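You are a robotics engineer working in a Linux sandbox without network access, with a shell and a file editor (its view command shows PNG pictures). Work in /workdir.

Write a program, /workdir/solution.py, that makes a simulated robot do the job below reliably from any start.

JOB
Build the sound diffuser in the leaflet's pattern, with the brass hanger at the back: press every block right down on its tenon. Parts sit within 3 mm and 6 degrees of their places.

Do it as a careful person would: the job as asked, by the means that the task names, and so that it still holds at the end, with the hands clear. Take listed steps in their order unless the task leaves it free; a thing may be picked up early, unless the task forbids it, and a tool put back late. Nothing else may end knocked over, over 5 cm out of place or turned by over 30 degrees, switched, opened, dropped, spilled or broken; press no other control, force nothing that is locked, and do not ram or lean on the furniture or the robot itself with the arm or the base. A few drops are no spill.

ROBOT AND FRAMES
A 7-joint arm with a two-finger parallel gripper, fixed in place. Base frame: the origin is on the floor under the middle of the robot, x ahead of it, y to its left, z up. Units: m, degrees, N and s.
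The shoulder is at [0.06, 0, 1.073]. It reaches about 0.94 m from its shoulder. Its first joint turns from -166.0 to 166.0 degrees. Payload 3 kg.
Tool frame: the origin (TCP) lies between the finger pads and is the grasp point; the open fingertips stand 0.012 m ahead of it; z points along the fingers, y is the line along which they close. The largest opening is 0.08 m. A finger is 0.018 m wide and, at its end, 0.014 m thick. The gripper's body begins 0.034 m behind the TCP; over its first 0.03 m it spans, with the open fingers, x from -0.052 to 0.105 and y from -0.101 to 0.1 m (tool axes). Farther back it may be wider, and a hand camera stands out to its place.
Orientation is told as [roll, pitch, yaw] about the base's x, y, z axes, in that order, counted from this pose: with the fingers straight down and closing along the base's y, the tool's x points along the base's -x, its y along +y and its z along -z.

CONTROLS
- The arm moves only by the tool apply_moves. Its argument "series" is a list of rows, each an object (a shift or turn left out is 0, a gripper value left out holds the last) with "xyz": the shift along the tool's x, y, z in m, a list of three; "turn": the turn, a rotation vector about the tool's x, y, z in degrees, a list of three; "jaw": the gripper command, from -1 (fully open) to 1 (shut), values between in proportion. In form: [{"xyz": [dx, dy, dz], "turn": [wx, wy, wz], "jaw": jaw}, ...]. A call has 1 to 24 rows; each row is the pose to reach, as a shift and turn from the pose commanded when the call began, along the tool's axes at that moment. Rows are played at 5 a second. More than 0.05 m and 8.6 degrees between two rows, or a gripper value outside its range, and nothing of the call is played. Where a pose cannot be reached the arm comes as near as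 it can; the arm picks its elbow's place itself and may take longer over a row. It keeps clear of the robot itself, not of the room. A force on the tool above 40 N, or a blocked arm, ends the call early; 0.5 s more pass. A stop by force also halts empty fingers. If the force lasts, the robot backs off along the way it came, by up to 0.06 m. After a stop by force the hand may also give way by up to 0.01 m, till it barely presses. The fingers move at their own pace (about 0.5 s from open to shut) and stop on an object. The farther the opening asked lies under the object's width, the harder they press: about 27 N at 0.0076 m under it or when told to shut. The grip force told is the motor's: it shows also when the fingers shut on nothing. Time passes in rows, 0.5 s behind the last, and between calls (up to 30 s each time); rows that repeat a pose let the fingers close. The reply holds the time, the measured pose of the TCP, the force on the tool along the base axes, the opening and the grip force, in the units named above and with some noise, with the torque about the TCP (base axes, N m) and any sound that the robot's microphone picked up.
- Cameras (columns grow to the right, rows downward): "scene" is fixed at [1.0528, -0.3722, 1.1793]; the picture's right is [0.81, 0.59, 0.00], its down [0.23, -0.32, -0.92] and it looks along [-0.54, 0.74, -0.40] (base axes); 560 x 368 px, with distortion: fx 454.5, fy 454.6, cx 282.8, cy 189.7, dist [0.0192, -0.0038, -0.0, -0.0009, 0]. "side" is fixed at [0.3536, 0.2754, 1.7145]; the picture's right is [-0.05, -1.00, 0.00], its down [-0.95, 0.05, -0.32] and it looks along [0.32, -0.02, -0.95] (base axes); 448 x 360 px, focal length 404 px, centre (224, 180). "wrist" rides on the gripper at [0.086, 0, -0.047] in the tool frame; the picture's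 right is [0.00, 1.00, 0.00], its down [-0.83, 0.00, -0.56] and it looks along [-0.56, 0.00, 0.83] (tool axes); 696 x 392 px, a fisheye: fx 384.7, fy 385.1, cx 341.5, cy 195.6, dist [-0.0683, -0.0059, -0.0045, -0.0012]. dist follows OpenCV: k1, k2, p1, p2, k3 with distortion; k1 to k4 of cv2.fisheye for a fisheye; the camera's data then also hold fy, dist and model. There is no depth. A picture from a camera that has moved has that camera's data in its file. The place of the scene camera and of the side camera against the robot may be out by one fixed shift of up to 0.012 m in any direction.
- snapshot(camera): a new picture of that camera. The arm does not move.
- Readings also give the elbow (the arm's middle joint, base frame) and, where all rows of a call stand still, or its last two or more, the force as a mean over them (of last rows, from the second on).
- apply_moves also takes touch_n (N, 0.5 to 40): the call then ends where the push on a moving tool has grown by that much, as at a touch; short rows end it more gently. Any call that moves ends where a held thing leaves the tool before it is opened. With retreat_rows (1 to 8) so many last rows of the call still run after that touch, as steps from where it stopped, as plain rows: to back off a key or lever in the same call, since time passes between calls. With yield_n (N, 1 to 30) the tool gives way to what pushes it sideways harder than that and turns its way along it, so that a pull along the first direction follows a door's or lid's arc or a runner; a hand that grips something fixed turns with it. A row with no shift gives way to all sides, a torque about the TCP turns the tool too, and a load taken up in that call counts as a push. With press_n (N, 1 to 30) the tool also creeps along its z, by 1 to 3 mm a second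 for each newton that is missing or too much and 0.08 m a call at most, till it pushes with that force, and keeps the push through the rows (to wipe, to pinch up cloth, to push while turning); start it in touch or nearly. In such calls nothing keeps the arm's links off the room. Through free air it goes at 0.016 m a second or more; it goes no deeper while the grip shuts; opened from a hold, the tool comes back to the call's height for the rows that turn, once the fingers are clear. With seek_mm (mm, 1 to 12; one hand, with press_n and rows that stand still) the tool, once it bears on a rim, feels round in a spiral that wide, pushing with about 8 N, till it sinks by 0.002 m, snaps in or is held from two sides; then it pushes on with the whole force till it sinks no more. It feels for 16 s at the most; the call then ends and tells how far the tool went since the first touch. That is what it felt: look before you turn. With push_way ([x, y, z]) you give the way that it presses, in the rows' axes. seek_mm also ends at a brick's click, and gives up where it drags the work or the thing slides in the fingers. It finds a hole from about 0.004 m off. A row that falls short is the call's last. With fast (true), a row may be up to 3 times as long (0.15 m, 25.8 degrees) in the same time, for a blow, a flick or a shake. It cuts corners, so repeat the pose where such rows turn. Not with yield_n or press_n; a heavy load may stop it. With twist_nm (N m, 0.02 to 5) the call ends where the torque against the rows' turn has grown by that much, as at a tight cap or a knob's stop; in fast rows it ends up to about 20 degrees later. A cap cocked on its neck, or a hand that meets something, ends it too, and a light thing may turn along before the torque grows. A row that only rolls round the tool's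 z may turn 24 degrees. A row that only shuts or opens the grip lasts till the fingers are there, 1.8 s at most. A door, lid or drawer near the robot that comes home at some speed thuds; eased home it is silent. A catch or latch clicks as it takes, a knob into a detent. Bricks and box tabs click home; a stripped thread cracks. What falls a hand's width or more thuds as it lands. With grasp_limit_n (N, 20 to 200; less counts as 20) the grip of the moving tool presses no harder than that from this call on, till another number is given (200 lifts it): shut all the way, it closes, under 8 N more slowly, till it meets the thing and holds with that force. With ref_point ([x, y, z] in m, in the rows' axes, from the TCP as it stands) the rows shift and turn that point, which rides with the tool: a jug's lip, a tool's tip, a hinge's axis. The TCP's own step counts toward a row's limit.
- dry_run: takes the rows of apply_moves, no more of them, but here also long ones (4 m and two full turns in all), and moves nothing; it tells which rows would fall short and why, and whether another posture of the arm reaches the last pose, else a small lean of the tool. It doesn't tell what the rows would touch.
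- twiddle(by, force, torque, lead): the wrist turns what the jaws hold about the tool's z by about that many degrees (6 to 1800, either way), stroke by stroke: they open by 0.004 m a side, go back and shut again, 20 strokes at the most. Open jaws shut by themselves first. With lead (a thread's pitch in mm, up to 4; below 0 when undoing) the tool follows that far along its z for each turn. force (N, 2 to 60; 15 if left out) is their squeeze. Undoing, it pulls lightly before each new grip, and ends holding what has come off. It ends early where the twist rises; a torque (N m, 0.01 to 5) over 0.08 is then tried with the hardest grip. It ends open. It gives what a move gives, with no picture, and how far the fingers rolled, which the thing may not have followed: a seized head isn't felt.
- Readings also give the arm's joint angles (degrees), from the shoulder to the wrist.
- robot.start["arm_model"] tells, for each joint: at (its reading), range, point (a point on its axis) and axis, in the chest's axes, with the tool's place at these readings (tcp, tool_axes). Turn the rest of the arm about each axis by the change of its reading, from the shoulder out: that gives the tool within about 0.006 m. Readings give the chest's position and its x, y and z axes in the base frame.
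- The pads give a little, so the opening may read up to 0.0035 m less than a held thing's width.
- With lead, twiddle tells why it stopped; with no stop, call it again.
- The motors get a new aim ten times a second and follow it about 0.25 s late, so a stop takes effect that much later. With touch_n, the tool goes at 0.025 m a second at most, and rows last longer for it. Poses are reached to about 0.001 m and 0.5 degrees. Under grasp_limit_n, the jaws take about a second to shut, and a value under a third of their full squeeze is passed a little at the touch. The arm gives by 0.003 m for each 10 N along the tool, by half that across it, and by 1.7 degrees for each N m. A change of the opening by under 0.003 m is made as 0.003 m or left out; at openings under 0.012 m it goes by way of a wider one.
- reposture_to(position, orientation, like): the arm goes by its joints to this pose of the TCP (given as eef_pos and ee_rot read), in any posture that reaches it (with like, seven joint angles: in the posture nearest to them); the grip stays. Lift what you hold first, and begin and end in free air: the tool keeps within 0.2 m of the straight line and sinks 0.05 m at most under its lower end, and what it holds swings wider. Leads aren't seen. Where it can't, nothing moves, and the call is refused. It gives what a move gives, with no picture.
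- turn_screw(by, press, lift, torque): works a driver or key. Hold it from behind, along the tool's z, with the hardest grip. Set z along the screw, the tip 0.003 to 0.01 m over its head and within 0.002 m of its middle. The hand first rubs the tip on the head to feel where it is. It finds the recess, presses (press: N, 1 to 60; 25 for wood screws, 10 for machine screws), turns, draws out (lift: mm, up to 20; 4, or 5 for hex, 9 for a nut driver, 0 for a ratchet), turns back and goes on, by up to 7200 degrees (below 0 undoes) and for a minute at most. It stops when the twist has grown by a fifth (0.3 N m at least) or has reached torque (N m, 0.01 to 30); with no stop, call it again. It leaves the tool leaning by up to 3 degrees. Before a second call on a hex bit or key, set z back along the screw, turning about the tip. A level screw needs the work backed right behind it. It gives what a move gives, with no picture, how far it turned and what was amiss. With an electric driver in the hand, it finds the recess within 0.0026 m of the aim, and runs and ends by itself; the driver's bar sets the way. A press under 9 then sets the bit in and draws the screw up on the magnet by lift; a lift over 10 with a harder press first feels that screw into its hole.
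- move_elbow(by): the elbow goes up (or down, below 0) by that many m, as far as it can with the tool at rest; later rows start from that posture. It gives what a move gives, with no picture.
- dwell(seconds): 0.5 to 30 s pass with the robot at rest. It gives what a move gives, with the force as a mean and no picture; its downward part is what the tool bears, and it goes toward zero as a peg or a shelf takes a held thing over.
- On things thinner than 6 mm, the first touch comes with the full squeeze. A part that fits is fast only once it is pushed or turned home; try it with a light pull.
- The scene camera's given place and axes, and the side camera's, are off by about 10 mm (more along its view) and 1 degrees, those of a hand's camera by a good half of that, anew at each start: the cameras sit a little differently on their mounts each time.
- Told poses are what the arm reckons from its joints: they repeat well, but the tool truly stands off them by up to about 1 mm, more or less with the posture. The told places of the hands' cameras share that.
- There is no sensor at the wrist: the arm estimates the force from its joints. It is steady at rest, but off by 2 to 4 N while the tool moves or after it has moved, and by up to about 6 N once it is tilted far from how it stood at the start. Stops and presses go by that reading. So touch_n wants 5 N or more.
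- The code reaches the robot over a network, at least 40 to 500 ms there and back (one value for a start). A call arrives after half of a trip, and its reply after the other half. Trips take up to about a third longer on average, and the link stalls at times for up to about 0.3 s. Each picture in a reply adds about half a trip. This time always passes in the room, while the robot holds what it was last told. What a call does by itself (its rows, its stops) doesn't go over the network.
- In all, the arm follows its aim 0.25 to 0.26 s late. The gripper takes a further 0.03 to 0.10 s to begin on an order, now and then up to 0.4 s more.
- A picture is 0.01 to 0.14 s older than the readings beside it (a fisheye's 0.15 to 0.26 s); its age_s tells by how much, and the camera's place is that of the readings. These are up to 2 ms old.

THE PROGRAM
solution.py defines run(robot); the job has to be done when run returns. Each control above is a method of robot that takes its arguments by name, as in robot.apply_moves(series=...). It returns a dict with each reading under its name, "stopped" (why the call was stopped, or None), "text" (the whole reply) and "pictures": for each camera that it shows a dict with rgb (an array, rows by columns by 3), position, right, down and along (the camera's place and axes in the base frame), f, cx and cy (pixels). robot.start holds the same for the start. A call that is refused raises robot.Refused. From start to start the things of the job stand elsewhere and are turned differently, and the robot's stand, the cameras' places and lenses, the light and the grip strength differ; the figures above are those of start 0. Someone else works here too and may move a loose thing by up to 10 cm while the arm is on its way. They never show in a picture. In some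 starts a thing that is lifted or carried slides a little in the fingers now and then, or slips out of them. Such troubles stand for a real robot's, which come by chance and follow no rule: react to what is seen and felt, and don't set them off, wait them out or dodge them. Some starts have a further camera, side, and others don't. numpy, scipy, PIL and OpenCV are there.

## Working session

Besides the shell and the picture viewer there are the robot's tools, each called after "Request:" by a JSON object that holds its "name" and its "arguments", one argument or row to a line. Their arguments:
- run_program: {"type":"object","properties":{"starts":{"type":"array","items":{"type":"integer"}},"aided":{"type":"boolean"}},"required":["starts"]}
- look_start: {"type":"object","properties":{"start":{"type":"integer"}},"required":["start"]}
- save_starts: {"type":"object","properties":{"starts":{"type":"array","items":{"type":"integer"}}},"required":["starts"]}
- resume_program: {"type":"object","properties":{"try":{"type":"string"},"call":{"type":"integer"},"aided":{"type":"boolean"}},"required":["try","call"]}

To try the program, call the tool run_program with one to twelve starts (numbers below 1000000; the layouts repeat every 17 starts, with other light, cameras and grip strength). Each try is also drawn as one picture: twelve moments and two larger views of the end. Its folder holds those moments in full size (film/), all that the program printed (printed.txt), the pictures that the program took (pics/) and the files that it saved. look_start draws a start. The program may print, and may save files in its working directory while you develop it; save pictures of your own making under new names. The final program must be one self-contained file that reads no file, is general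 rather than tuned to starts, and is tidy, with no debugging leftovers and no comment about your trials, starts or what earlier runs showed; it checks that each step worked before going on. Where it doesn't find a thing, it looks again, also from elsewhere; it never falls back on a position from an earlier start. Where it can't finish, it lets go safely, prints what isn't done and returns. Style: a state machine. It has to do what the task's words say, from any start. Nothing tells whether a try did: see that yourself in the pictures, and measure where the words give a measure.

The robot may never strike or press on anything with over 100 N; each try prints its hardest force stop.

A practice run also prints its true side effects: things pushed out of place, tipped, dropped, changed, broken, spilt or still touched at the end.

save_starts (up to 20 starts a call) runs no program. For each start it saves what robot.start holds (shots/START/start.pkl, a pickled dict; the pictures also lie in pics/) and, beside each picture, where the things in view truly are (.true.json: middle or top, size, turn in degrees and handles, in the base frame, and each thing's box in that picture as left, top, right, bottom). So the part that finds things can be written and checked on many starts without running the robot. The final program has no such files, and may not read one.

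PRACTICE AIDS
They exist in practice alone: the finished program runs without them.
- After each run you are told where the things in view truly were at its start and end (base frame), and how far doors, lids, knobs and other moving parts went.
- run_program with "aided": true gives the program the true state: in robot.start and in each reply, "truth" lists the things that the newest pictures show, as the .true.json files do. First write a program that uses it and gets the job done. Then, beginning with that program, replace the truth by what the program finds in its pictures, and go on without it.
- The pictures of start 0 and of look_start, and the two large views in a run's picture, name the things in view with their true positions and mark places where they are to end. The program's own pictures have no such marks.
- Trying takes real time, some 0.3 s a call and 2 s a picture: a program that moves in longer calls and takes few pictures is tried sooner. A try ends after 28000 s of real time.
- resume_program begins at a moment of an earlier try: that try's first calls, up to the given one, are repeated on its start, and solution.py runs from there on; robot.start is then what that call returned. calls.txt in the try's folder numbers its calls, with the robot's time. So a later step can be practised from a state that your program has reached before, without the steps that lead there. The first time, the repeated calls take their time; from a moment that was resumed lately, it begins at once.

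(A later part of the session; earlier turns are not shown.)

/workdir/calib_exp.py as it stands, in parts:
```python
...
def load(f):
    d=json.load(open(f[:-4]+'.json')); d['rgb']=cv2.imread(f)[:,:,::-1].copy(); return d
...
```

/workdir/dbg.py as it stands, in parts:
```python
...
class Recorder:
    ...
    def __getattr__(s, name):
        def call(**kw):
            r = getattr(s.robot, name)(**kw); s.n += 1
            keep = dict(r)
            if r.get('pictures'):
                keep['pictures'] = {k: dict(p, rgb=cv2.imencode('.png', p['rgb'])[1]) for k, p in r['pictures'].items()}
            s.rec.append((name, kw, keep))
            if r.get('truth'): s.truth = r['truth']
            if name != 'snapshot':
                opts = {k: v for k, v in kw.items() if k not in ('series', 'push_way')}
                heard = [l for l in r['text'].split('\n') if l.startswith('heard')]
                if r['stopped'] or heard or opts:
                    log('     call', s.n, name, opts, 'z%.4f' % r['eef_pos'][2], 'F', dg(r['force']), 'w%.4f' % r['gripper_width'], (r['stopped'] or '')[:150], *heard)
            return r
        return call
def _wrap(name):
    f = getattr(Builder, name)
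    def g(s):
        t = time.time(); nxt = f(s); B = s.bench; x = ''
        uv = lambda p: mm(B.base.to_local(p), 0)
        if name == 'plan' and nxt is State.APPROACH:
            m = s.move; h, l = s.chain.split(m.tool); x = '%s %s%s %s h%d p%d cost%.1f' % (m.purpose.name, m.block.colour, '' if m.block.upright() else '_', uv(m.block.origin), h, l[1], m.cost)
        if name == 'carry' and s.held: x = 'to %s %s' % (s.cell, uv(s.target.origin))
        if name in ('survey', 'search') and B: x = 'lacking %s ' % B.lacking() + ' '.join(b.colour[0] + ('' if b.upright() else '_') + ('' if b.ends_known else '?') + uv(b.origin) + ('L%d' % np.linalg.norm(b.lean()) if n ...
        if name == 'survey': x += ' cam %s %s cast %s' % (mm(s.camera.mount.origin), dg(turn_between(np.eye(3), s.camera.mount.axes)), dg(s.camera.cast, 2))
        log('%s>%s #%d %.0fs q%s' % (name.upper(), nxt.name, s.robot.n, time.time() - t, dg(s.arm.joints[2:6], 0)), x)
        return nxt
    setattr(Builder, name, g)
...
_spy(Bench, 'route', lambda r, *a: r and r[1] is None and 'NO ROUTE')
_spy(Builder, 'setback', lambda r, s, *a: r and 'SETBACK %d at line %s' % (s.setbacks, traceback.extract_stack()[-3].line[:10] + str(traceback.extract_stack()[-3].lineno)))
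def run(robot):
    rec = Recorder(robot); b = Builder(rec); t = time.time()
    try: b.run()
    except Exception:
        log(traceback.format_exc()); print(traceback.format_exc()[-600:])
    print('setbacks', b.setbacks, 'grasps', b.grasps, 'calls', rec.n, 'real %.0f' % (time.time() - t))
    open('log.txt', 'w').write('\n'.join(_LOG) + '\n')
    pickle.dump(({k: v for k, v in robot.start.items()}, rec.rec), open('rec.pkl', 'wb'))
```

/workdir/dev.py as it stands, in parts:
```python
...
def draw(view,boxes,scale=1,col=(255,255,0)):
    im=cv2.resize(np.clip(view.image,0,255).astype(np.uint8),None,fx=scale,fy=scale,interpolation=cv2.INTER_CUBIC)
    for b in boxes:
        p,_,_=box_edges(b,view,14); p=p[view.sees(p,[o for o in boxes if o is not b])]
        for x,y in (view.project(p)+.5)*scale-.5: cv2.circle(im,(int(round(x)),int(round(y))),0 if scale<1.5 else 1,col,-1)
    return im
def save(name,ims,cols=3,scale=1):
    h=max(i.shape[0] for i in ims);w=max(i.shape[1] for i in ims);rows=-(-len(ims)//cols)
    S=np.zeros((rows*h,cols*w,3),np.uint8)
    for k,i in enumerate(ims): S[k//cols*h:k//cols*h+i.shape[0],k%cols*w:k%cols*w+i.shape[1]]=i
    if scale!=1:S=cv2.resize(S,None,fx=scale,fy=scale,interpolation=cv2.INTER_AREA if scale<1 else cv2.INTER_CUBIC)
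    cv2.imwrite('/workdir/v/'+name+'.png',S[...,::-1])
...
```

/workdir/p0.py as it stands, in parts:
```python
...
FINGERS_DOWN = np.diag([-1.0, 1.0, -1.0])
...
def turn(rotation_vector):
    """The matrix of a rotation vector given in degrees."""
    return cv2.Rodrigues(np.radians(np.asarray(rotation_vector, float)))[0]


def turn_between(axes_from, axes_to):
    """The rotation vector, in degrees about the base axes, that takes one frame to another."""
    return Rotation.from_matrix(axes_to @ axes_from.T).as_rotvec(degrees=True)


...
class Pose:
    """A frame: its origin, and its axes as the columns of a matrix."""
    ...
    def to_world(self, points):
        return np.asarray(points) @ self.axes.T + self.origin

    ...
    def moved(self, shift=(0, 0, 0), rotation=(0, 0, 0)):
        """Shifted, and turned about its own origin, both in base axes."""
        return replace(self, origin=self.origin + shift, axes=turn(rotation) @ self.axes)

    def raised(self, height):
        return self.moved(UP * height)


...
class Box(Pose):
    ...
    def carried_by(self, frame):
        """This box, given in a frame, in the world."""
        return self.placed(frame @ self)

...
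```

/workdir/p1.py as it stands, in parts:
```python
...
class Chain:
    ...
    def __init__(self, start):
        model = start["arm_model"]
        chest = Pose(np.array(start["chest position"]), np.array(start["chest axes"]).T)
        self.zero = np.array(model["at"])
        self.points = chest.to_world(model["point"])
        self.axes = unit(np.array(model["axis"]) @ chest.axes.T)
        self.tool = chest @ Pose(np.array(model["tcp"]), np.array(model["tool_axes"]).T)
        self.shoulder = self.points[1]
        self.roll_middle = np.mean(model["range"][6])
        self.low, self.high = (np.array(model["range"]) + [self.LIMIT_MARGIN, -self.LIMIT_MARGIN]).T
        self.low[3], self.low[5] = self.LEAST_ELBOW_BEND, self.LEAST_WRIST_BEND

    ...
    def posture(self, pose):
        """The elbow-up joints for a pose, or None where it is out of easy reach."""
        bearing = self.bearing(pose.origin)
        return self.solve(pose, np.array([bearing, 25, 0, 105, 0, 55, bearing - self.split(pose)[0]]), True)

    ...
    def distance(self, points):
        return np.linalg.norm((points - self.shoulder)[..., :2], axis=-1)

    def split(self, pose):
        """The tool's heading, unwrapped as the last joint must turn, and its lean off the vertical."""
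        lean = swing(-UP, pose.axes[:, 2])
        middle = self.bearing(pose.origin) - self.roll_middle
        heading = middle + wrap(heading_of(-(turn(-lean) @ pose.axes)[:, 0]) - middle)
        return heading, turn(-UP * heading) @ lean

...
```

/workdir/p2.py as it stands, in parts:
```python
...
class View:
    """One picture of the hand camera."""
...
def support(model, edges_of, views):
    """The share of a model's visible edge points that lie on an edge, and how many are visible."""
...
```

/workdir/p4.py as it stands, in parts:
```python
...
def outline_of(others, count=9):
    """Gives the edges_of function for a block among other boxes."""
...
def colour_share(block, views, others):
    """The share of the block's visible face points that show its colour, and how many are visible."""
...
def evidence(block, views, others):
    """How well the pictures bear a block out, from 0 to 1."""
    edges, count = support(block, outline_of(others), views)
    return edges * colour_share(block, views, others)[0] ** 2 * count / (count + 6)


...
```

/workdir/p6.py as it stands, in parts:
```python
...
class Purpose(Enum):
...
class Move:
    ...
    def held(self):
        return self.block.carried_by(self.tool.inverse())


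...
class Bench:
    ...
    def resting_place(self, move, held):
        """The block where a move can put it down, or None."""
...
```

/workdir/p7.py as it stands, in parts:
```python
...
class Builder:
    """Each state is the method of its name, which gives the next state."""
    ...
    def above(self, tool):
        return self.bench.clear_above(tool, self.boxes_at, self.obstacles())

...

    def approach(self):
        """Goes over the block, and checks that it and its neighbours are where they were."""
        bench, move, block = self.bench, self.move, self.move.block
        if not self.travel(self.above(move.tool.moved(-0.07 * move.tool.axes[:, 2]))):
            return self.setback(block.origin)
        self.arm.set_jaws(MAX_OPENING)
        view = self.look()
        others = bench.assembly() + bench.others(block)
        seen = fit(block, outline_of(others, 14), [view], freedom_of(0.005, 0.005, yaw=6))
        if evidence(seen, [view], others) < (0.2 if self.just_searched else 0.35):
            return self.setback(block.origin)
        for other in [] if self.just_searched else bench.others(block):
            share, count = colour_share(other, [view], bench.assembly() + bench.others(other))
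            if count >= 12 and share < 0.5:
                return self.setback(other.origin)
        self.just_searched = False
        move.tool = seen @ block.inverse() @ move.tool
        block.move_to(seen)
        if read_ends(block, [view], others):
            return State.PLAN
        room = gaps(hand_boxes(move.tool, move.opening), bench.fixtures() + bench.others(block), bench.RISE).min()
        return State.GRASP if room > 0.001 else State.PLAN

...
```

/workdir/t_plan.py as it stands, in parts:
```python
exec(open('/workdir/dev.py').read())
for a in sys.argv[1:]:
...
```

```bash
cd /workdir && head -12 runs/008_start0/log.txt | cut -c1-400; grep -v "move_elbow\|touch_n': 8.0\|touch_n': 6" runs/008_start0/log.txt | cut -c1-130 | sed -n 85,200p; grep -c . runs/008_start0/log.txt; grep SETBACK runs/008_start0/log.txt | awk '{print $NF}' | sort | uniq -c
```

```text
FIND_BASE>SURVEY #2 4s q[22 121 2 71] 
     call 11 move_elbow {'by': 0.3} z0.9592 F [-1.6 -1.0 1.2] w0.0800 
SURVEY>PLAN #26 53s q[14 102 -8 58] lacking [] o[166 -80 35] c[-166 -0 23] c[-166 -80 22] t[166 80 10] b[166 0 -3] o[244 -80 35] c[-244 -80 22] o[-244 80 35] c[-244 -0 22] t[-166 80 10] o[-322 -0 35] t[244 0 9] b[244 80 -3] b[323 -80 -2] t[-322 -80 9] b[322 0 -3] cam [-1.2 0.8 0.5] [0.6 -0.0 0.4] cast [0.26 -0.42 4.69]
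PLAN>APPROACH #26 1s q[14 102 -8 58] MOUNT black [323 -80 -2] h132 p-10 cost0.3
    NO ROUTE
    SETBACK 1 at line return sel1545
APPROACH>SEARCH #26 1s q[14 102 -8 58] 
     call 31 move_elbow {'by': 0.3} z0.9883 F [-0.9 -1.5 0.6] w0.0800 
    base d[-1.1 1.0] yaw-0.14 sup0.96
SEARCH>PLAN #38 23s q[2 62 -4 73] lacking [] o[167 -81 35] c[-165 -1 23] c[-165 -82 22] t[166 81 9] b[166 0 -4] o[245 -80 35] c[-242 -82 22] o[-243 78 35] c[-243 -2 22] t[-165 78 10] o[-321 -2 35] t[245 1 9] b[245 81 -4] b[324 -80 -3] t[-321 -82 9] b[323 0 -4]
PLAN>APPROACH #38 1s q[2 62 -4 73] MOUNT black [324 -80 -3] h133 p-11 cost0.3
    NO ROUTE
GRASP>CARRY #209 5s q[6 88 -7 42] 
    hand [-0.1 -1.1 6.5] d[0.0 -1.1 -1.0] rot[-0.1 1.1 -0.4] ev0.66
CARRY>SET_DOWN #212 4s q[6 91 -6 42] to None [230 -90 -3]
    hand [0.6 -1.2 6.6] d[0.7 -0.1 0.2] rot[0.0 0.2 -0.1] ev0.68
SET_DOWN>PLAN #218 8s q[8 92 -5 50] 
PLAN>APPROACH #218 2s q[8 92 -5 50] MOUNT black [230 -90 -3] h44 p0 cost0.0
APPROACH>GRASP #221 2s q[7 90 -6 52] 
GRASP>CARRY #225 4s q[6 88 -7 42] 
    hand [0.3 -1.3 6.1] d[0.2 -1.3 -1.1] rot[-0.1 1.1 -0.0] ev0.66
CARRY>SET_DOWN #228 4s q[7 90 -6 42] to None [230 -90 -3]
    hand [-0.4 -1.1 6.5] d[-0.7 0.2 0.4] rot[-0.1 0.1 -0.0] ev0.67
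SET_DOWN>PLAN #234 9s q[8 92 -6 50] 
PLAN>APPROACH #234 1s q[8 92 -6 50] MOUNT black [230 -90 -3] h44 p0 cost0.0
APPROACH>GRASP #237 3s q[8 90 -6 52] 
GRASP>CARRY #241 6s q[6 88 -7 42] 
    hand [-0.5 -0.9 6.7] d[-0.0 -0.9 -1.2] rot[-0.2 1.1 -0.1] ev0.66
CARRY>SET_DOWN #244 5s q[7 91 -7 42] to None [230 -90 -3]
    hand [-0.4 -1.3 6.8] d[0.1 -0.4 0.1] rot[-0.2 0.0 -0.2] ev0.67
SET_DOWN>PLAN #250 9s q[8 92 -6 50] 
PLAN>APPROACH #250 1s q[8 92 -6 50] MOUNT black [230 -90 -3] h44 p0 cost0.0
APPROACH>GRASP #253 3s q[8 90 -6 52] 
GRASP>CARRY #257 6s q[7 88 -8 42] 
    hand [0.3 -1.2 6.8] d[0.4 -1.2 -0.8] rot[-0.3 1.3 0.0] ev0.65
CARRY>SET_DOWN #260 4s q[7 91 -7 42] to None [230 -90 -3]
    hand [0.3 -1.2 6.5] d[-0.0 -0.0 -0.3] rot[-0.0 0.1 0.0] ev0.67
SET_DOWN>PLAN #266 9s q[8 92 -6 50] 
PLAN>APPROACH #266 1s q[8 92 -6 50] MOUNT black [230 -90 -3] h44 p0 cost0.0
APPROACH>GRASP #269 3s q[8 91 -6 51] 
    trim 0.2>0.3 mm 0.36>0.27 deg n1
GRASP>CARRY #274 7s q[7 88 -8 42] 
    hand [-0.1 -1.5 6.8] d[0.3 -1.5 -1.3] rot[-0.1 1.0 0.1] ev0.67
CARRY>SET_DOWN #277 5s q[7 91 -7 42] to None [230 -90 -3]
    hand [-0.0 -0.8 7.1] d[0.1 0.7 0.3] rot[-0.1 -0.0 0.1] ev0.66
SET_DOWN>PLAN #283 10s q[8 91 -6 51] 
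PLAN>APPROACH #283 1s q[8 91 -6 51] MOUNT black [230 -90 -3] h44 p0 cost0.0
APPROACH>GRASP #286 3s q[8 90 -6 52] 
GRASP>CARRY #290 8s q[7 88 -8 42] 
    hand [0.3 -1.0 6.4] d[0.4 -1.0 -1.1] rot[0.1 1.2 -0.3] ev0.66
CARRY>SET_DOWN #293 6s q[8 90 -7 43] to None [230 -90 -3]
    hand [0.1 -1.2 6.5] d[-0.2 -0.2 0.2] rot[-0.2 0.1 -0.2] ev0.68
SET_DOWN>PLAN #299 12s q[9 91 -6 50] 
PLAN>APPROACH #299 1s q[9 91 -6 50] MOUNT black [230 -90 -3] h44 p0 cost0.0
APPROACH>GRASP #302 3s q[8 90 -7 53] 
    trim 0.1>0.3 mm 0.43>0.24 deg n2
GRASP>CARRY #308 7s q[7 88 -8 42] 
    hand [0.3 -1.6 7.2] d[0.3 -1.6 -0.9] rot[0.1 1.2 -0.0] ev0.69
CARRY>SET_DOWN #311 4s q[8 91 -8 42] to None [230 -90 -3]
    hand [0.2 -1.4 7.1] d[-0.0 0.2 -0.1] rot[-0.2 0.1 -0.2] ev0.68
SET_DOWN>PLAN #317 7s q[9 92 -6 50] 
PLAN>APPROACH #317 1s q[9 92 -6 50] MOUNT black [230 -90 -3] h44 p0 cost0.0
APPROACH>GRASP #320 3s q[9 90 -7 52] 
GRASP>CARRY #324 7s q[7 88 -8 42] 
    hand [0.1 -0.9 6.8] d[0.4 -0.9 -1.0] rot[-0.1 1.3 -0.1] ev0.65
CARRY>SET_DOWN #327 5s q[8 90 -8 42] to None [230 -90 -3]
    hand [-0.4 -1.1 7.3] d[-0.4 -0.1 0.5] rot[-0.1 0.0 0.0] ev0.67
SET_DOWN>PLAN #333 10s q[9 92 -6 50] 
PLAN>APPROACH #333 1s q[9 92 -6 50] MOUNT black [230 -90 -3] h44 p0 cost0.0
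APPROACH>GRASP #336 3s q[9 90 -7 52] 
GRASP>CARRY #340 8s q[8 88 -8 42] 
    hand [0.1 -1.0 6.3] d[0.1 -1.0 -1.1] rot[0.2 1.0 -0.3] ev0.65
CARRY>SET_DOWN #343 5s q[8 90 -8 43] to None [230 -90 -3]
    hand [0.3 -0.9 6.5] d[0.2 0.1 0.2] rot[0.0 0.1 -0.1] ev0.67
SET_DOWN>PLAN #349 8s q[9 91 -7 51] 
PLAN>APPROACH #349 1s q[9 91 -7 51] MOUNT black [230 -90 -3] h44 p0 cost0.0
APPROACH>GRASP #352 2s q[9 90 -7 52] 
    trim 0.6>0.7 mm 0.38>0.38 deg n3
GRASP>CARRY #359 7s q[7 88 -9 42] 
    hand [0.1 -1.2 7.1] d[-0.1 -1.2 -1.0] rot[0.1 0.8 -0.1] ev0.67
CARRY>SET_DOWN #362 4s q[8 90 -8 43] to None [230 -90 -3]
    hand [0.4 -1.0 7.2] d[0.3 0.2 0.1] rot[-0.0 0.0 0.1] ev0.67
SET_DOWN>PLAN #368 11s q[9 91 -7 52] 
PLAN>APPROACH #368 1s q[9 91 -7 52] MOUNT black [230 -90 -3] h44 p0 cost0.0
APPROACH>GRASP #371 3s q[9 91 -7 52] 
GRASP>CARRY #375 8s q[7 88 -9 42] 
    hand [0.5 -1.1 6.7] d[0.3 -1.1 -1.0] rot[-0.4 1.3 -0.2] ev0.65
CARRY>SET_DOWN #378 5s q[8 91 -8 42] to None [230 -90 -3]
    hand [0.3 -1.1 6.4] d[-0.2 0.0 -0.3] rot[-0.0 -0.1 -0.0] ev0.67
SET_DOWN>PLAN #384 10s q[9 92 -7 50] 
PLAN>APPROACH #384 1s q[9 92 -7 50] MOUNT black [231 -90 -3] h44 p0 cost0.0
APPROACH>GRASP #387 3s q[9 90 -7 52] 
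    trim 0.7>0.4 mm 0.35>0.35 deg n3
GRASP>CARRY #394 10s q[7 88 -9 42] 
    hand [0.2 -0.9 6.9] d[0.6 -0.9 -1.1] rot[-0.0 1.2 -0.3] ev0.67
CARRY>SET_DOWN #397 5s q[8 91 -8 42] to None [230 -90 -3]
    hand [0.4 -1.4 6.8] d[0.2 -0.5 -0.1] rot[-0.3 -0.1 -0.2] ev0.67
SET_DOWN>PLAN #403 12s q[10 92 -7 50] 
PLAN>APPROACH #403 1s q[10 92 -7 50] MOUNT black [230 -90 -3] h44 p0 cost0.0
APPROACH>GRASP #406 3s q[9 91 -7 52] 
GRASP>CARRY #410 7s q[8 88 -9 42] 
    hand [0.3 -1.1 6.1] d[0.2 -1.1 -1.0] rot[-0.0 1.3 -0.3] ev0.66
CARRY>SET_DOWN #413 6s q[8 90 -8 42] to None [230 -90 -3]
    hand [0.4 -1.3 6.2] d[0.1 -0.2 0.1] rot[0.1 -0.1 0.1] ev0.67
SET_DOWN>PLAN #419 14s q[10 91 -7 51] 
PLAN>APPROACH #419 1s q[10 91 -7 51] MOUNT black [230 -90 -3] h44 p0 cost0.0
APPROACH>GRASP #422 3s q[9 90 -8 52] 
    trim 0.3>0.2 mm 0.37>0.27 deg n2
GRASP>CARRY #428 10s q[8 88 -9 42] 
    hand [0.1 -1.2 6.6] d[-0.0 -1.2 -1.2] rot[0.2 0.9 -0.2] ev0.65
CARRY>SET_DOWN #431 6s q[9 90 -8 43] to None [230 -90 -3]
    hand [0.2 -1.1 6.8] d[0.0 0.0 0.2] rot[0.0 0.1 -0.0] ev0.67
SET_DOWN>PLAN #437 11s q[10 91 -7 51] 
PLAN>APPROACH #437 1s q[10 91 -7 51] MOUNT black [230 -90 -3] h44 p0 cost0.0
APPROACH>GRASP #440 3s q[10 90 -7 53] 
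    trim 0.5>0.3 mm 0.51>0.24 deg n3
GRASP>CARRY #447 10s q[8 88 -9 42] 
    hand [-0.0 -1.0 6.7] d[0.1 -1.0 -1.2] rot[-0.2 1.2 -0.4] ev0.65
CARRY>SET_DOWN #450 6s q[8 90 -9 43] to None [230 -90 -3]
    hand [-0.0 -0.9 7.2] d[0.0 0.1 0.4] rot[0.0 0.1 -0.1] ev0.67
SET_DOWN>PLAN #456 11s q[10 92 -7 50] 
PLAN>APPROACH #456 1s q[10 92 -7 50] MOUNT black [230 -90 -3] h44 p0 cost0.0
APPROACH>GRASP #459 3s q[10 90 -8 52] 
GRASP>CARRY #463 7s q[8 88 -9 42] 
    hand [0.3 -1.0 5.8] d[0.1 -1.0 -1.3] rot[-0.1 1.1 -0.4] ev0.65
CARRY>SET_DOWN #466 5s q[9 91 -9 42] to None [230 -90 -3]
    hand [0.4 -1.1 6.0] d[0.0 -0.1 0.2] rot[-0.0 0.1 -0.0] ev0.66
SET_DOWN>PLAN #472 11s q[10 91 -7 51] 
552
      4 sel1545
     25 sel1569
      1 sel1574
      1 sel1595
```

View /workdir/runs/008_start0/film.png

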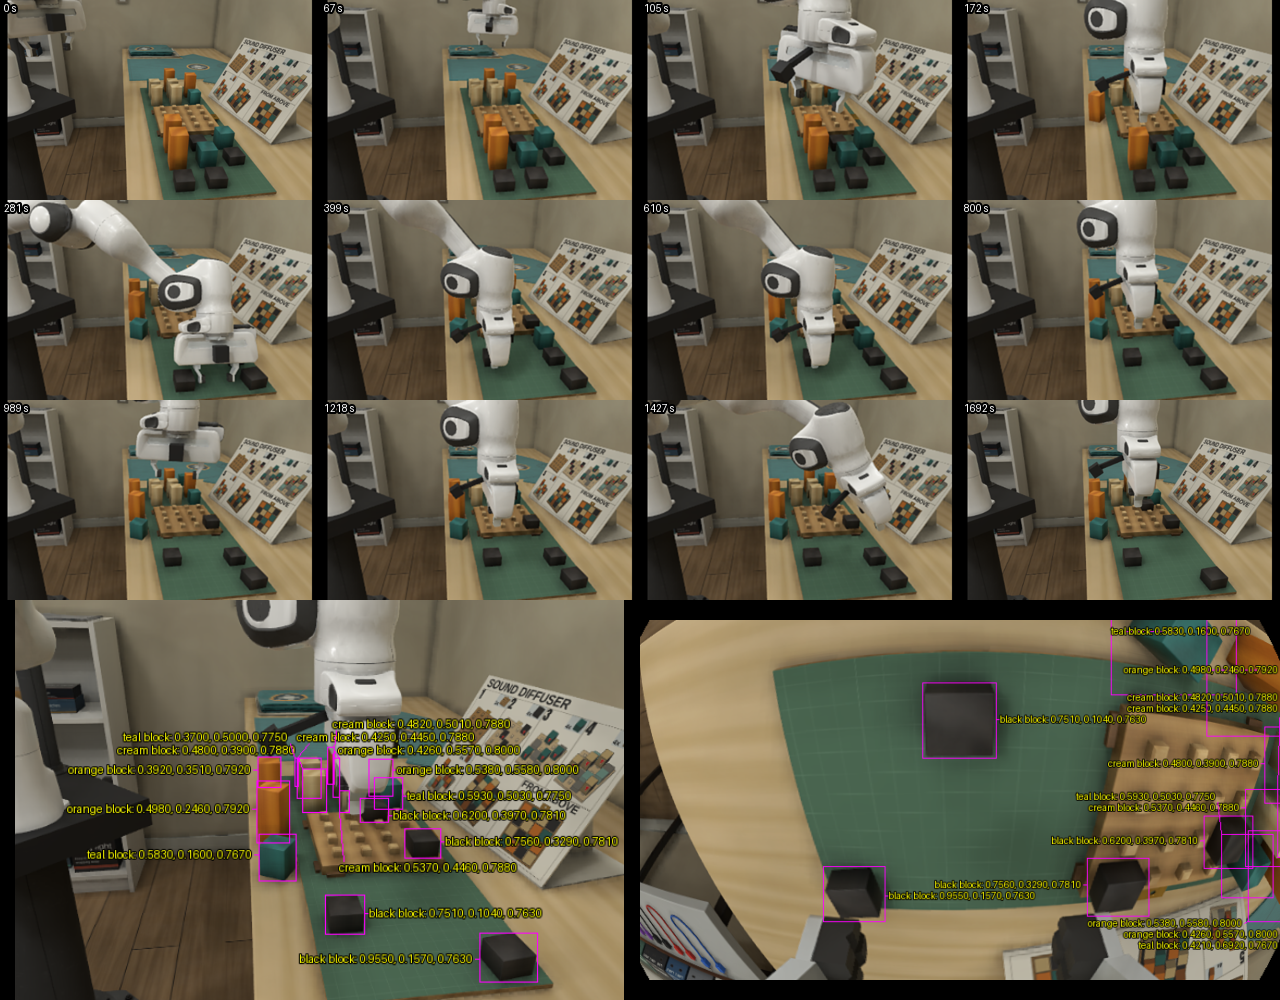

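```bash
cd /workdir && grep -n "" runs/008_start0/log.txt | grep -v "move_elbow\|touch_n': 8.0\|touch_n': 6\|  hand \|trim " | cut -c1-150 | awk 'NR>150' | grep -v "230 -90\|231 -90\|APPROACH>GRASP\|GRASP>CARRY\|SET_DOWN>PLAN" | head -48; sed -n '1545p;1569p;1574p;1595p' solution.py
```

```text
300:PLAN>APPROACH #506 1s q[10 90 -8 52] MOUNT black [230 -91 -2] h46 p0 cost0.0
303:    SETBACK 6 at line return sel1569
304:GRASP>SEARCH #512 5s q[8 88 -9 41] 
305:    base d[1.3 -0.6] yaw0.43 sup0.93
306:SEARCH>PLAN #522 14s q[13 89 -10 62] lacking [] c[-161 -1 25] c[-165 -81 22] t[167 81 8] c[-243 -81 22] o[-243 79 35] c[-243 -1 22] t[-165 79 11] 
307:PLAN>APPROACH #522 1s q[13 89 -10 62] MOUNT black [228 -91 -4] h46 p0 cost0.0
310:    SETBACK 7 at line return sel1569
311:GRASP>SEARCH #528 5s q[6 89 -7 40] 
312:    base d[-0.3 -0.0] yaw-0.03 sup0.93
313:SEARCH>PLAN #538 15s q[12 88 -9 63] lacking [] c[-161 -1 25] c[-165 -81 22] t[167 81 9] c[-243 -81 22] o[-243 79 35] c[-243 -1 22] t[-165 79 11] o
314:PLAN>APPROACH #538 1s q[12 88 -9 63] PARK teal [167 81 9] h49 p-12 cost0.1
320:    SETBACK 8 at line return sel1595
321:CARRY>CARRY #551 12s q[6 74 -15 39] to None [-420 90 1]
323:CARRY>SET_DOWN #554 4s q[6 74 -14 40] to None [-420 90 1]
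328:PLAN>APPROACH #560 1s q[8 76 -13 46] PREPARE black [245 81 -4] h48 p-26 cost1.2
335:CARRY>SET_DOWN #572 6s q[11 50 11 37] to None [245 80 -4]
340:PLAN>APPROACH #578 1s q[11 57 10 42] MOUNT black [228 -91 -3] h45 p0 cost0.0
343:    SETBACK 9 at line return sel1569
344:GRASP>SEARCH #584 5s q[0 88 -0 40] 
349:    base d[0.1 -0.1] yaw0.11 sup0.94
350:SEARCH>PLAN #607 33s q[6 89 -5 62] lacking [] c[-165 -0 22] c[-166 -80 22] c[-243 -80 22] o[-243 80 34] c[-242 -0 22] t[-165 80 10] o[-321 -0 35] 
351:PLAN>APPROACH #607 1s q[6 89 -5 62] PREPARE black [245 81 -3] h47 p-26 cost1.2
357:CARRY>SET_DOWN #620 6s q[9 48 12 38] to None [245 81 -3]
362:PLAN>APPROACH #626 1s q[9 56 11 42] MOUNT black [228 -91 -3] h45 p0 cost0.0
365:    SETBACK 10 at line return sel1569
366:GRASP>SEARCH #632 5s q[-0 88 1 40] 
368:    base d[-0.0 0.5] yaw-0.10 sup0.94
369:SEARCH>PLAN #643 15s q[1 88 -3 62] lacking [] c[-165 -1 22] c[-166 -81 22] c[-243 -81 22] o[-243 79 34] c[-242 -1 22] t[-166 79 10] o[-321 -1 35] 
370:PLAN>APPROACH #643 1s q[1 88 -3 62] MOUNT black [228 -91 -3] h45 p0 cost0.0
373:    SETBACK 11 at line return sel1569
374:GRASP>SEARCH #649 5s q[-3 89 4 40] 
376:    base d[0.0 -0.4] yaw-0.01 sup0.93
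377:SEARCH>PLAN #660 14s q[0 88 -3 62] lacking [] c[-165 -1 22] c[-166 -80 22] c[-243 -81 22] o[-243 79 34] c[-242 -1 22] t[-166 79 10] o[-321 -1 35] 
378:PLAN>APPROACH #660 1s q[0 88 -3 62] MOUNT black [228 -91 -3] h45 p-1 cost0.0
381:    SETBACK 12 at line return sel1569
382:GRASP>SEARCH #666 5s q[-4 89 6 39] 
384:    base d[-0.0 0.0] yaw-0.06 sup0.93
385:SEARCH>PLAN #677 17s q[-4 88 -0 62] lacking [] c[-165 -1 22] c[-166 -81 22] c[-243 -81 22] o[-243 79 34] c[-242 -1 22] t[-166 79 10] o[-321 -1 35]
386:PLAN>APPROACH #677 1s q[-4 88 -0 62] MOUNT black [229 -91 -3] h45 p0 cost0.0
389:    SETBACK 13 at line return sel1569
390:GRASP>SEARCH #683 7s q[-7 89 9 40] 
392:    base d[0.2 -0.1] yaw0.09 sup0.93
393:SEARCH>PLAN #694 16s q[11 88 -9 63] lacking [] c[-165 -1 22] c[-166 -80 22] c[-243 -80 22] o[-243 79 34] c[-243 -0 22] t[-166 79 10] o[-321 -1 35]
394:PLAN>APPROACH #694 1s q[11 88 -9 63] MOUNT black [228 -91 -4] h45 p0 cost0.0
397:    SETBACK 14 at line return sel1569
398:GRASP>SEARCH #700 6s q[5 88 -5 41] 
399:    base d[-0.2 -0.0] yaw-0.05 sup0.91
400:SEARCH>PLAN #710 15s q[10 88 -8 62] lacking [] c[-165 -1 22] c[-166 -80 22] c[-243 -81 22] o[-243 79 34] c[-242 -1 22] t[-166 79 10] o[-321 -1 35]
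            return self.setback(block.origin)
            return self.setback(move.block.origin)
            return self.setback(move.block.origin)
            return self.setback(self.arm.pose.origin)
```

```bash
cd /workdir && cat dev.py | head -60; head -5 runs/008_start0/calls.txt; ls runs/008_start0; du -sh runs/008_start0; df -h /workdir | tail -1
```

```text
import pickle,json,glob,os,sys,time
for _p in sorted(glob.glob('/workdir/p[0-9].py')): exec(compile(open(_p).read(),_p,'exec'),globals())
np.set_printoptions(precision=4,suppress=True,linewidth=170)
def survey(n,run='006'):
    f=glob.glob(f'/workdir/runs/*_start{n}/survey.pkl')[0]
    d=pickle.load(open(f,'rb')); cam=Camera()
    views=[View(p,cam,Pose(o,a),op) for p,o,a,op in d['rec']]
    c=f'/tmp/cal{n}.pkl'
    if not os.path.exists(c):
        base,miss=calibrate(cam,Pose(*d['base']),views); pickle.dump((base.origin,base.axes,cam.mount.origin,cam.mount.axes,cam.cast),open(c,'wb'))
    a,b,c,e,cam.cast=pickle.load(open(c,'rb')); cam.mount=Pose(c,e)
    return d['start'],cam,views,Pose(a,b)
def things(n):
    seen=[]
    for f in glob.glob(f'/workdir/shots/{n%17}/pics/000_*.true.json'):
        for t in json.load(open(f))['things']:
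            if not any(np.allclose(t['centre'],s['centre'],atol=.003) for s in seen): seen.append(t)
    return seen
def truth_blocks(n,views=None):
    out=[]
    for t in things(n):
        col=t['name'].split()[0]
        if col not in HEIGHTS: continue
        if t['tilt']<20: out.append(Block.of(col,t['centre'],turn(UP*t['yaw'])))
        else:
            c=[Block.of(col,t['centre'],turn(UP*(t['yaw']+k))@turn([0,90,0])) for k in (0,90)]
            if views:
                e=lambda b,v:(lambda p,d,o:(p[v.sees(p)],d[v.sees(p)],np.ones(v.sees(p).sum())))(*box_edges(b,v,8))
                s=[support(b,e,views)[0] for b in c]; c=[c[int(np.argmax(s))]]
            out.append(c[0])
    return out
def draw(view,boxes,scale=1,col=(255,255,0)):
    im=cv2.resize(np.clip(view.image,0,255).astype(np.uint8),None,fx=scale,fy=scale,interpolation=cv2.INTER_CUBIC)
    for b in boxes:
        p,_,_=box_edges(b,view,14); p=p[view.sees(p,[o for o in boxes if o is not b])]
        for x,y in (view.project(p)+.5)*scale-.5: cv2.circle(im,(int(round(x)),int(round(y))),0 if scale<1.5 else 1,col,-1)
    return im
def save(name,ims,cols=3,scale=1):
    h=max(i.shape[0] for i in ims);w=max(i.shape[1] for i in ims);rows=-(-len(ims)//cols)
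    S=np.zeros((rows*h,cols*w,3),np.uint8)
    for k,i in enumerate(ims): S[k//cols*h:k//cols*h+i.shape[0],k%cols*w:k%cols*w+i.shape[1]]=i
    if scale!=1:S=cv2.resize(S,None,fx=scale,fy=scale,interpolation=cv2.INTER_AREA if scale<1 else cv2.INTER_CUBIC)
    cv2.imwrite('/workdir/v/'+name+'.png',S[...,::-1])
def scatter(groups,xr,yr,size=600,tick=.25):
    im=np.full((size,size,3),255,np.uint8)
    X=lambda x:((x-xr[0])/(xr[1]-xr[0])*size).astype(int); Y=lambda y:(size-(y-yr[0])/(yr[1]-yr[0])*size).astype(int)
    for x in np.arange(np.ceil(xr[0]/tick)*tick,xr[1],tick): cv2.line(im,(X(x),0),(X(x),size),(220,220,220)); cv2.putText(im,'%.2f'%x,(X(x),size-4),0,.35,(0,0,0))
    for y in np.arange(np.ceil(yr[0]/tick)*tick,yr[1],tick): cv2.line(im,(0,Y(y)),(size,Y(y)),(220,220,220)); cv2.putText(im,'%.2f'%y,(2,Y(y)),0,.35,(0,0,0))
    for x,y,c in groups:
        a,b=X(x),Y(y); ok=(a>=0)&(a<size)&(b>=0)&(b<size); im[b[ok],a[ok]]=c
    return im
def found(n): return [Block.of(c,o,a) for c,o,a in pickle.load(open(f'/tmp/blocks{n}.pkl','rb'))]
def bench_of(n):
    st,cam,views,base=survey(n); F=found(n); B=Bench(Chain(st),base)
    o,a,h,B.pattern=pickle.load(open(f'/tmp/leaf{n}.pkl','rb')); B.leaflet=Box(o,a,h); B.loose=F
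    B.ground=Ground(views,base,F+[base_box(base)]); return B
def uv(B,p): return '(%d,%d)'%tuple(B.base.to_local(p)[:2]*1000)
1 2.8 s apply_moves
2 2.9 s snapshot
3 4.8 s apply_moves
4 5.6 s apply_moves
5 9.8 s apply_moves
calls.txt
film
film.png
log.txt
pics
printed.txt
rec.pkl
solution.py
177M	runs/008_start0
/dev/vda        252G  1.9G   80G   3% /
```

```bash
cd /workdir && sed -n '290,303p;315,326p' runs/008_start0/log.txt | cut -c1-260; python3 - <<'E'
import pickle
st,rec=pickle.load(open('/workdir/runs/008_start0/rec.pkl','rb'))
for i in (511,512,551,550):
    n,kw,r=rec[i-1]; print(i,n,len(kw.get('series',[])),{k:v for k,v in kw.items() if k!='series'}); print(r['text'][:700]); print()
E
```

```text
APPROACH>GRASP #491 3s q[10 90 -8 52] 
     call 494 apply_moves {'touch_n': 8.0} z0.7703 F [-1.5 -0.1 -0.3] w0.0567 
    trim 1.7>0.4 mm 0.23>0.20 deg n2
GRASP>CARRY #497 8s q[8 88 -9 42] 
    hand [0.6 -0.8 6.4] d[0.7 -0.8 -1.7] rot[0.1 -0.5 -0.2] ev0.65
CARRY>SET_DOWN #500 5s q[8 89 -9 45] to None [230 -90 -2]
    hand [0.4 -0.9 6.5] d[-0.2 -0.1 0.1] rot[-0.1 0.0 -0.2] ev0.65
     call 503 apply_moves {'touch_n': 8.0} z0.7741 F [-0.6 0.0 -0.2] w0.0447 
     call 504 apply_moves {'touch_n': 6} z0.7719 F [-1.6 -1.9 1.9] w0.0447 stopped in row 5: the force on the tool changed by as much as was asked; the commanded pose now lies on the row's line, as far along as the tool got
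SET_DOWN>PLAN #506 10s q[10 90 -8 52] 
PLAN>APPROACH #506 1s q[10 90 -8 52] MOUNT black [230 -91 -2] h46 p0 cost0.0
APPROACH>GRASP #509 3s q[10 90 -8 52] 
     call 512 apply_moves {'touch_n': 8.0} z0.7644 F [-0.8 0.6 0.2] w0.0567 
    SETBACK 6 at line return sel1569
APPROACH>GRASP #541 4s q[10 65 -2 50] 
     call 544 apply_moves {'touch_n': 8.0} z0.7912 F [-1.1 0.5 0.6] w0.0567 
    trim 1.4>1.1 mm 0.44>0.44 deg n3
GRASP>CARRY #548 10s q[9 56 -2 46] 
    hand [3.5 -1.2 13.7] d[-0.1 -1.2 -1.6] rot[-0.2 0.3 0.1] ev0.77
    SETBACK 8 at line return sel1595
CARRY>CARRY #551 12s q[6 74 -15 39] to None [-420 90 1]
    hand [3.5 -1.4 13.6] d[0.0 -0.1 -0.1] rot[-0.0 -0.3 -0.0] ev0.80
CARRY>SET_DOWN #554 4s q[6 74 -14 40] to None [-420 90 1]
    hand [3.4 -1.4 13.9] d[-0.1 -0.1 0.3] rot[0.1 -0.1 -0.1] ev0.80
     call 557 apply_moves {'touch_n': 8.0} z0.7857 F [-0.8 -1.1 1.8] w0.0447 
     call 558 apply_moves {'touch_n': 6} z0.7833 F [-0.4 0.0 5.3] w0.0447 
511 apply_moves 4 {}
clock: 773.8
eef_pos: [0.7517, 0.1031, 0.8924]
ee_rot: [-0.1, -0.1, 45.0]
force: [-0.5, -0.6, 1.1]
wrist_torque: [-0.03, -0.01, -0.13]
gripper_width: 0.0567
grasp_force: 0.0
joint angles: [0.5, 38.1, 9.7, 90.5, -7.6, 51.9, -32.2]
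elbow: [0.3191, 0.0159, 1.271]
joints allow a turn about the tool's z of: [180.0, -200.0]
chest position: [0.0, 0.0, 1.0732]
chest axes: [[1.0, 0.0, 0.0], [0.0, 1.0, 0.0], [0.0, 0.0, 1.0]]

512 apply_moves 5 {'touch_n': 8.0}
clock: 779.7
eef_pos: [0.7516, 0.1024, 0.7644]
ee_rot: [0.0, 0.0, 44.7]
force: [-0.8, 0.6, 0.2]
wrist_torque: [-0.21, -0.06, -0.12]
gripper_width: 0.0567
grasp_force: 0.1
joint angles: [1.8, 51.4, 7.8, 87.9, -9.2, 41.4, -31.1]
elbow: [0.3569, 0.0202, 1.2058]
joints allow a turn about the tool's z of: [180.0, -200.0]
chest position: [0.0, 0.0, 1.0732]
chest axes: [[1.0, 0.0, 0.0], [0.0, 1.0, 0.0], [0.0, 0.0, 1.0]]

551 apply_moves 24 {}
clock: 850.0
eef_pos: [0.4237, 0.6933, 0.8088]
ee_rot: [-0.5, -12.4, 45.2]
force: [-1.2, -1.3, 0.2]
wrist_torque: [-0.09, -0.17, 0.01]
gripper_width: 0.0447
grasp_force: 27.0
joint angles: [58.2, 56.6, 6.3, 73.7, -14.6, 38.9, 26.5]
elbow: [0.215, 0.2671, 1.178]
joints allow a turn about the tool's z of: [110.0, -250.0]
chest position: [0.0, 0.0, 1.0732]
chest axes: [[1.0, 0.0, 0.0], [0.0, 1.0, 0.0], [0.0, 0.0, 1.0]]

550 snapshot 0 {'camera': 'wrist'}
taken
```

```bash
cd /workdir && python3 - <<'E'
exec(open('dev.py').read())
st,rec=pickle.load(open('/workdir/runs/008_start0/rec.pkl','rb'))
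def P(r): return Pose(np.array(r['eef_pos']),Rotation.from_euler('xyz',r['ee_rot'],degrees=True).as_matrix()@FINGERS_DOWN)
prev=P(st); out=[]
for i,(n,kw,r) in enumerate(rec,1):
    if n=='snapshot': continue
    p=P(r)
    if n=='apply_moves':
        s=kw['series'][-1]; want=prev.to_world(s['xyz']); e=(p.origin-want)*1000
        if (np.abs(e).max()>2.2 and not r['stopped'] and i<700) or 503<=i<=513: print(i,len(kw['series']),{k:v for k,v in kw.items() if k!='series'},'move',np.round((want-prev.origin)*1000),'err',e.round(1),'t',r['clock'], [l for l in r['text'].split('\n') if ':' not in l[:18]][:1])
    prev=p
E
```

```text
146 1 {} move [0. 0. 0.] err [-0.1  0.1 -2.2] t 254.6 ["joints allow a turn about the tool's z of: [150.0, -200.0]"]
331 5 {'touch_n': 6} move [-0. -0. -6.] err [0.4 0.4 3.1] t 523.8 ["joints allow a turn about the tool's z of: [180.0, -200.0]"]
333 5 {} move [  1.   0. 120.] err [-1.3 -0.6 -2.8] t 526.8 ["joints allow a turn about the tool's z of: [180.0, -200.0]"]
503 2 {'touch_n': 8.0} move [ -0.  -0. -27.] err [-0.3 -0.  -0.7] t 763.5 ["joints allow a turn about the tool's z of: [170.0, -200.0]"]
504 5 {'touch_n': 6} move [ 0. -0. -6.] err [-0.   0.   4.1] t 765.1 ["joints allow a turn about the tool's z of: [180.0, -200.0]"]
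505 1 {} move [0. 0. 0.] err [ 0.   0.  -0.1] t 766.1 ["joints allow a turn about the tool's z of: [180.0, -200.0]"]
506 5 {} move [  0.   0. 120.] err [ 0.4 -0.2  0.4] t 767.7 ["joints allow a turn about the tool's z of: [180.0, -200.0]"]
507 4 {} move [ 0. -1.  3.] err [ 0.3 -0.3 -0.6] t 770.2 ["joints allow a turn about the tool's z of: [180.0, -200.0]"]
508 1 {} move [0. 0. 0.] err [0.  0.1 0.1] t 771.2 ["joints allow a turn about the tool's z of: [180.0, -200.0]"]
510 1 {} move [0. 0. 0.] err [0. 0. 0.] t 772.4 ["joints allow a turn about the tool's z of: [180.0, -200.0]"]
511 4 {} move [-0. -0. -2.] err [-0.1  0.2 -0.1] t 773.8 ["joints allow a turn about the tool's z of: [180.0, -200.0]"]
512 5 {'touch_n': 8.0} move [   1.   -1. -128.] err [-0.8 -0.2 -0. ] t 779.7 ["joints allow a turn about the tool's z of: [180.0, -200.0]"]
513 5 {} move [  0.   0. 130.] err [-0.1  0.4  0.3] t 781.3 ["joints allow a turn about the tool's z of: [180.0, -200.0]"]
558 5 {'touch_n': 6} move [ 0. -0. -6.] err [-0.   0.5  3.6] t 857.0 ["joints allow a turn about the tool's z of: [110.0, -250.0]"]
560 4 {} move [ -1.  -1. 110.] err [ 0.6  0.5 -3.6] t 860.3 ["joints allow a turn about the tool's z of: [110.0, -250.0]"]
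```

```bash
cd /workdir && python3 - <<'E'
exec(open('dev.py').read())
st,rec=pickle.load(open('/workdir/runs/008_start0/rec.pkl','rb'))
def P(r): return Pose(np.array(r['eef_pos']),Rotation.from_euler('xyz',r['ee_rot'],degrees=True).as_matrix()@FINGERS_DOWN)
prev=P(st); out=[]
for i,(n,kw,r) in enumerate(rec,1):
    if n=='snapshot': continue
    p=P(r)
    if n=='apply_moves':
        s=kw['series'][-1]; want=prev.to_world(s['xyz']); e=(p.origin-want)*1000; a=turn_between(prev.axes@turn(s['turn']),p.axes)
        if np.abs(a).max()>.9 or 543<=i<=553: print(i,len(kw['series']),{k:v for k,v in kw.items() if k!='series'},'move',np.round((want-prev.origin)*1000),np.round(s['turn']),'err',e.round(1),a.round(1),r['stopped'])
    elif 543<=i<=553: print(i,n)
    prev=p
E
sed -n '/^PLAN>APPROACH #151/,/^PLAN>APPROACH #170/p' runs/008_start0/log.txt | cut -c1-420 | tail -3
```

```text
504 5 {'touch_n': 6} move [ 0. -0. -6.] [-0.  0. -0.] err [-0.   0.   4.1] [-0.  0.  1.] stopped in row 5: the force on the tool changed by as much as was asked; the commanded pose now lies on the row's line, as far along as the tool got
543 4 {} move [ 9. 10.  2.] [ 0. -0.  0.] err [-0.7  0.1 -0.2] [-0.   0.  -0.2] None
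544 4 {'touch_n': 8.0} move [   0.   -0. -100.] [0. 0. 0.] err [0.7 0.1 0.1] [0. 0. 0.] None
545 2 {} move [-1.  0.  1.] [-0. -0. -0.] err [-0.2  0.1  0.5] [0.2 0.2 0.1] None
546 2 {} move [ 0. -0. -1.] [ 0. -0.  0.] err [-0.2  0.1  0.3] [0.2 0.2 0.1] None
547 2 {} move [ 0. -0. -0.] [ 0. -0.  0.] err [ 0.3 -0.1 -1.1] [-0.2 -0.1 -0.4] None
548 1 {} move [0. 0. 0.] [0. 0. 0.] err [0.1 0.2 0.3] [ 0.  -0.1 -0. ] None
549 2 {} move [-0.  0. 30.] [0. 0. 0.] err [0.  0.1 0.3] [0. 0. 0.] None
551 24 {} move [-405.  427.  -13.] [1. 0. 4.] err [-1.  -1.6  0.3] [ 0.  -0.   0.5] None
552 1 {} move [0. 0. 0.] [0. 0. 0.] err [ 0.  -0.1 -0.2] [-0.   0.  -0.5] None
    base d[-2.1 1.8] yaw-0.58 sup0.85
SEARCH>PLAN #170 13s q[9 58 -2 70] lacking [] c[-160 -3 25] c[-164 -83 22] t[167 80 10] c[-241 -84 22] o[-243 76 35] c[-242 -4 22] t[-164 77 11] o[-320 -4 35] b[245 81 -3] b[325 -79 -3] t[-319 -84 9] o[-48 -171 27] o[-197 -173 26] t[72 -170 2] b[337 94 -4]
PLAN>APPROACH #170 1s q[9 58 -2 70] MOUNT black [325 -79 -3] h42 p0 cost0.0
```

```bash
cd /workdir && python3 - <<'E'
s=open('dbg.py').read()
s=s.replace('''def _wrap(name):
    f = getattr(Builder, name)
    def g(s):
        t = time.time(); nxt = f(s); B = s.bench; x = \'\'''','''import io, zlib, os
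_STATES = []
class _Pk(pickle.Pickler):
    def persistent_id(s, o):
        if isinstance(o, Recorder): return ('robot',)
        if isinstance(o, Enum): return ('enum', type(o).__name__, o.name)
        if isinstance(o, type) and globals().get(o.__name__) is o and o.__module__ == Builder.__module__: return ('cls', o.__name__)
class _Un(pickle.Unpickler):
    def persistent_load(s, p):
        return s.robot if p[0] == 'robot' else globals()[p[1]][p[2]] if p[0] == 'enum' else globals()[p[1]]
def freeze(b):
    f = io.BytesIO(); _Pk(f).dump(b); return zlib.compress(f.getvalue(), 1)
def unfreeze(data, robot):
    u = _Un(io.BytesIO(zlib.decompress(data))); u.robot = robot; b = u.load()
    fresh = Builder.__new__(Builder); Builder.__init__(fresh, robot) if 'arm_model' in robot.start else None
    for k, v in vars(fresh).items(): vars(b).setdefault(k, v)
    return b
def _wrap(name):
    f = getattr(Builder, name)
    def g(s):
        _STATES.append((s.robot.n, name, freeze(s)))
        t = time.time(); nxt = f(s); B = s.bench; x = \'\'''')
s=s.replace("""    open('log.txt', 'w')""","""    pickle.dump(_STATES, open('states.pkl', 'wb'))
    open('log.txt', 'w')""")
s=s.replace("traceback.extract_stack()[-3].line[:10] + str(traceback.extract_stack()[-3].lineno)","traceback.extract_stack()[-3].name + str(traceback.extract_stack()[-3].lineno)")
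open('dbg.py','w').write(s)
E
cat > rp.py <<'E'
# offline replay: exec this; b = thaw('008_start0', call, 'state')
exec(open('/workdir/dev.py').read())
exec(compile(open('/workdir/dbg.py').read(),'/workdir/dbg.py','exec'),globals())
_ECHO=True
class Diverged(BaseException): pass
class Replay:
    class Refused(Exception): pass
    def __init__(s,run,n=0,strict=True): s.start,s.rec=load(run); s.i=n; s.strict=strict
    def __getattr__(s,name):
        if name.startswith('_'): raise AttributeError(name)
        def call(**kw):
            if s.i>=len(s.rec): raise Diverged('end')
            n,k,r=s.rec[s.i]
            if n!=name or s.strict and 'series' in kw and (np.abs(np.array(kw['series'][-1]['xyz'])-k['series'][-1]['xyz']).max()>.003): raise Diverged(f'call {s.i+1}: {name} vs {n}')
            s.i+=1; return reply(r)
        return call
def reply(r):
    r=dict(r)
    if r.get('pictures'): r['pictures']={k:dict(p,rgb=cv2.imdecode(p['rgb'],1)) for k,p in r['pictures'].items()}
    return r
_RUNS={}
def rundir(run): return glob.glob(f'/workdir/runs/{run}*')[0]
def load(run):
    if run not in _RUNS: _RUNS[run]=pickle.load(open(rundir(run)+'/rec.pkl','rb'))
    return _RUNS[run]
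def states(run): return pickle.load(open(rundir(run)+'/states.pkl','rb'))
def thaw(run,call,state,strict=True):
    "the builder at the start of that state, the last one begun at or before call"
    n,name,data=[s for s in states(run) if s[0]<=call and s[1]==state][-1]
    rec=Recorder(Replay(run,n,strict)); rec.n=n
    return unfreeze(data,rec)
def step(b,state):
    try: return getattr(b,state)()
    except Diverged as e: print('diverged',e)
def pose_of(r): return Pose(np.array(r['eef_pos']),Rotation.from_euler('xyz',r['ee_rot'],degrees=True).as_matrix()@FINGERS_DOWN)
def view_at(run,call,camera):
    rec=load(run)[1]; r=next(x[2] for x in rec[call-1::-1] if x[0]!='snapshot')
    return View(reply(rec[call-1][2])['pictures']['wrist'],camera,pose_of(r),r['gripper_width'])
def snaps(run,a=0,b=10**6): return [i for i,x in enumerate(load(run)[1],1) if x[0]=='snapshot' and a<i<=b]
E
cat > /tmp/mk.py <<'E'
exec(open('/workdir/rp.py').read()); _ECHO=False
os.chdir('/tmp'); rec=Recorder(Replay('008')); b=Builder(rec)
try: b.run()
except Diverged as e: print(e)
pickle.dump(_STATES,open('/workdir/runs/008_start0/states.pkl','wb')); print(len(_STATES),rec.n)
E
sed -i 's/s.i>=len(s.rec)/s.i>=min(len(s.rec),int(os.environ.get("UPTO",10**6)))/' rp.py
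time UPTO=625 OMP_NUM_THREADS=1 python3 /tmp/mk.py
```

```text
end
167 625
real	1m10.506s
user	1m9.926s
sys	0m0.428s
```

```bash
cd /workdir && cat > /tmp/a.py <<'E'
exec(open('/workdir/rp.py').read())
b=thaw('008',26,'approach'); m=b.move; ch=b.chain
end=b.above(m.tool.moved(-0.07*m.tool.axes[:,2]))
print('end',end.origin,ch.split(end),ch.distance(end.origin),'posture',ch.posture(end), 'grip',m.tool.origin,ch.posture(m.tool),ch.posture(m.tool.raised(.1)))
b=thaw('008',80,'carry'); c=snaps('008',80)[0]; v=view_at('008',c,b.camera)
ims=[]
for dz in (0,-.022):
    blk=b.held.moved([0,0,dz]).carried_by(v.tool); print(support(blk,outline_of([]),[v]),colour_share(blk,[v],[]),evidence(blk,[v],[])); ims.append(draw(v,[blk]))
save('a',ims,2)
b=thaw('008',566,'carry'); step(b,'carry')
b=thaw('008',566,'carry'); B=b.bench; m=b.move
print(m.held().origin,b.held.origin)
for p in (Purpose.PREPARE,Purpose.PARK):
    r=B.resting_place(replace(m,purpose=p),b.held); print(p,r and uv(B,r.origin))
    r=B.resting_place(replace(m,purpose=p),m.held()); print(p,r and uv(B,r.origin))
print([(o.colour,uv(B,o.origin)) for o in B.loose])
E
python3 /tmp/a.py
```

```text
end [0.835  0.0347 0.8918] (np.float64(132.88501745074234), array([ -0.1774, -10.5693,   0.    ])) 0.7758213317700944 posture None grip [0.8265 0.0443 0.773 ] [   1.4794   72.0351    0.0001   45.5054    8.5722   69.5572 -134.8987] [   1.3774   61.4282    0.0006   50.1159    8.2815   75.4934 -134.074 ]
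(np.float64(0.20790940837556093), np.float64(36.4)) (np.float64(1.0), 20) 0.1784882656809061
(np.float64(0.46999992440552274), np.float64(25.0)) (np.float64(1.0), 12) 0.37903219710122804
    hand [3.5 -1.4 13.6] d[0.0 -0.1 -0.1] rot[-0.0 -0.3 -0.0] ev0.80
CARRY>SET_DOWN #554 0s q[6 74 -14 40] to None [-420 90 1]
[ 0.0034 -0.      0.0161] [ 0.0035 -0.0012  0.0137]
Purpose.PREPARE (-419,90)
Purpose.PREPARE (-419,90)
Purpose.PARK (-419,90)
Purpose.PARK (-419,90)
[('cream', '(-161,-1)'), ('cream', '(-165,-81)'), ('cream', '(-242,-81)'), ('orange', '(-243,78)'), ('cream', '(-242,-1)'), ('teal', '(-164,79)'), ('orange', '(-321,-1)'), ('black', '(244,80)'), ('teal', '(-320,-81)'), ('orange', '(-49,-169)'), ('orange', '(-200,-169)'), ('teal', '(69,-169)'), ('black', '(336,92)'), ('black', '(228,-91)')]
```

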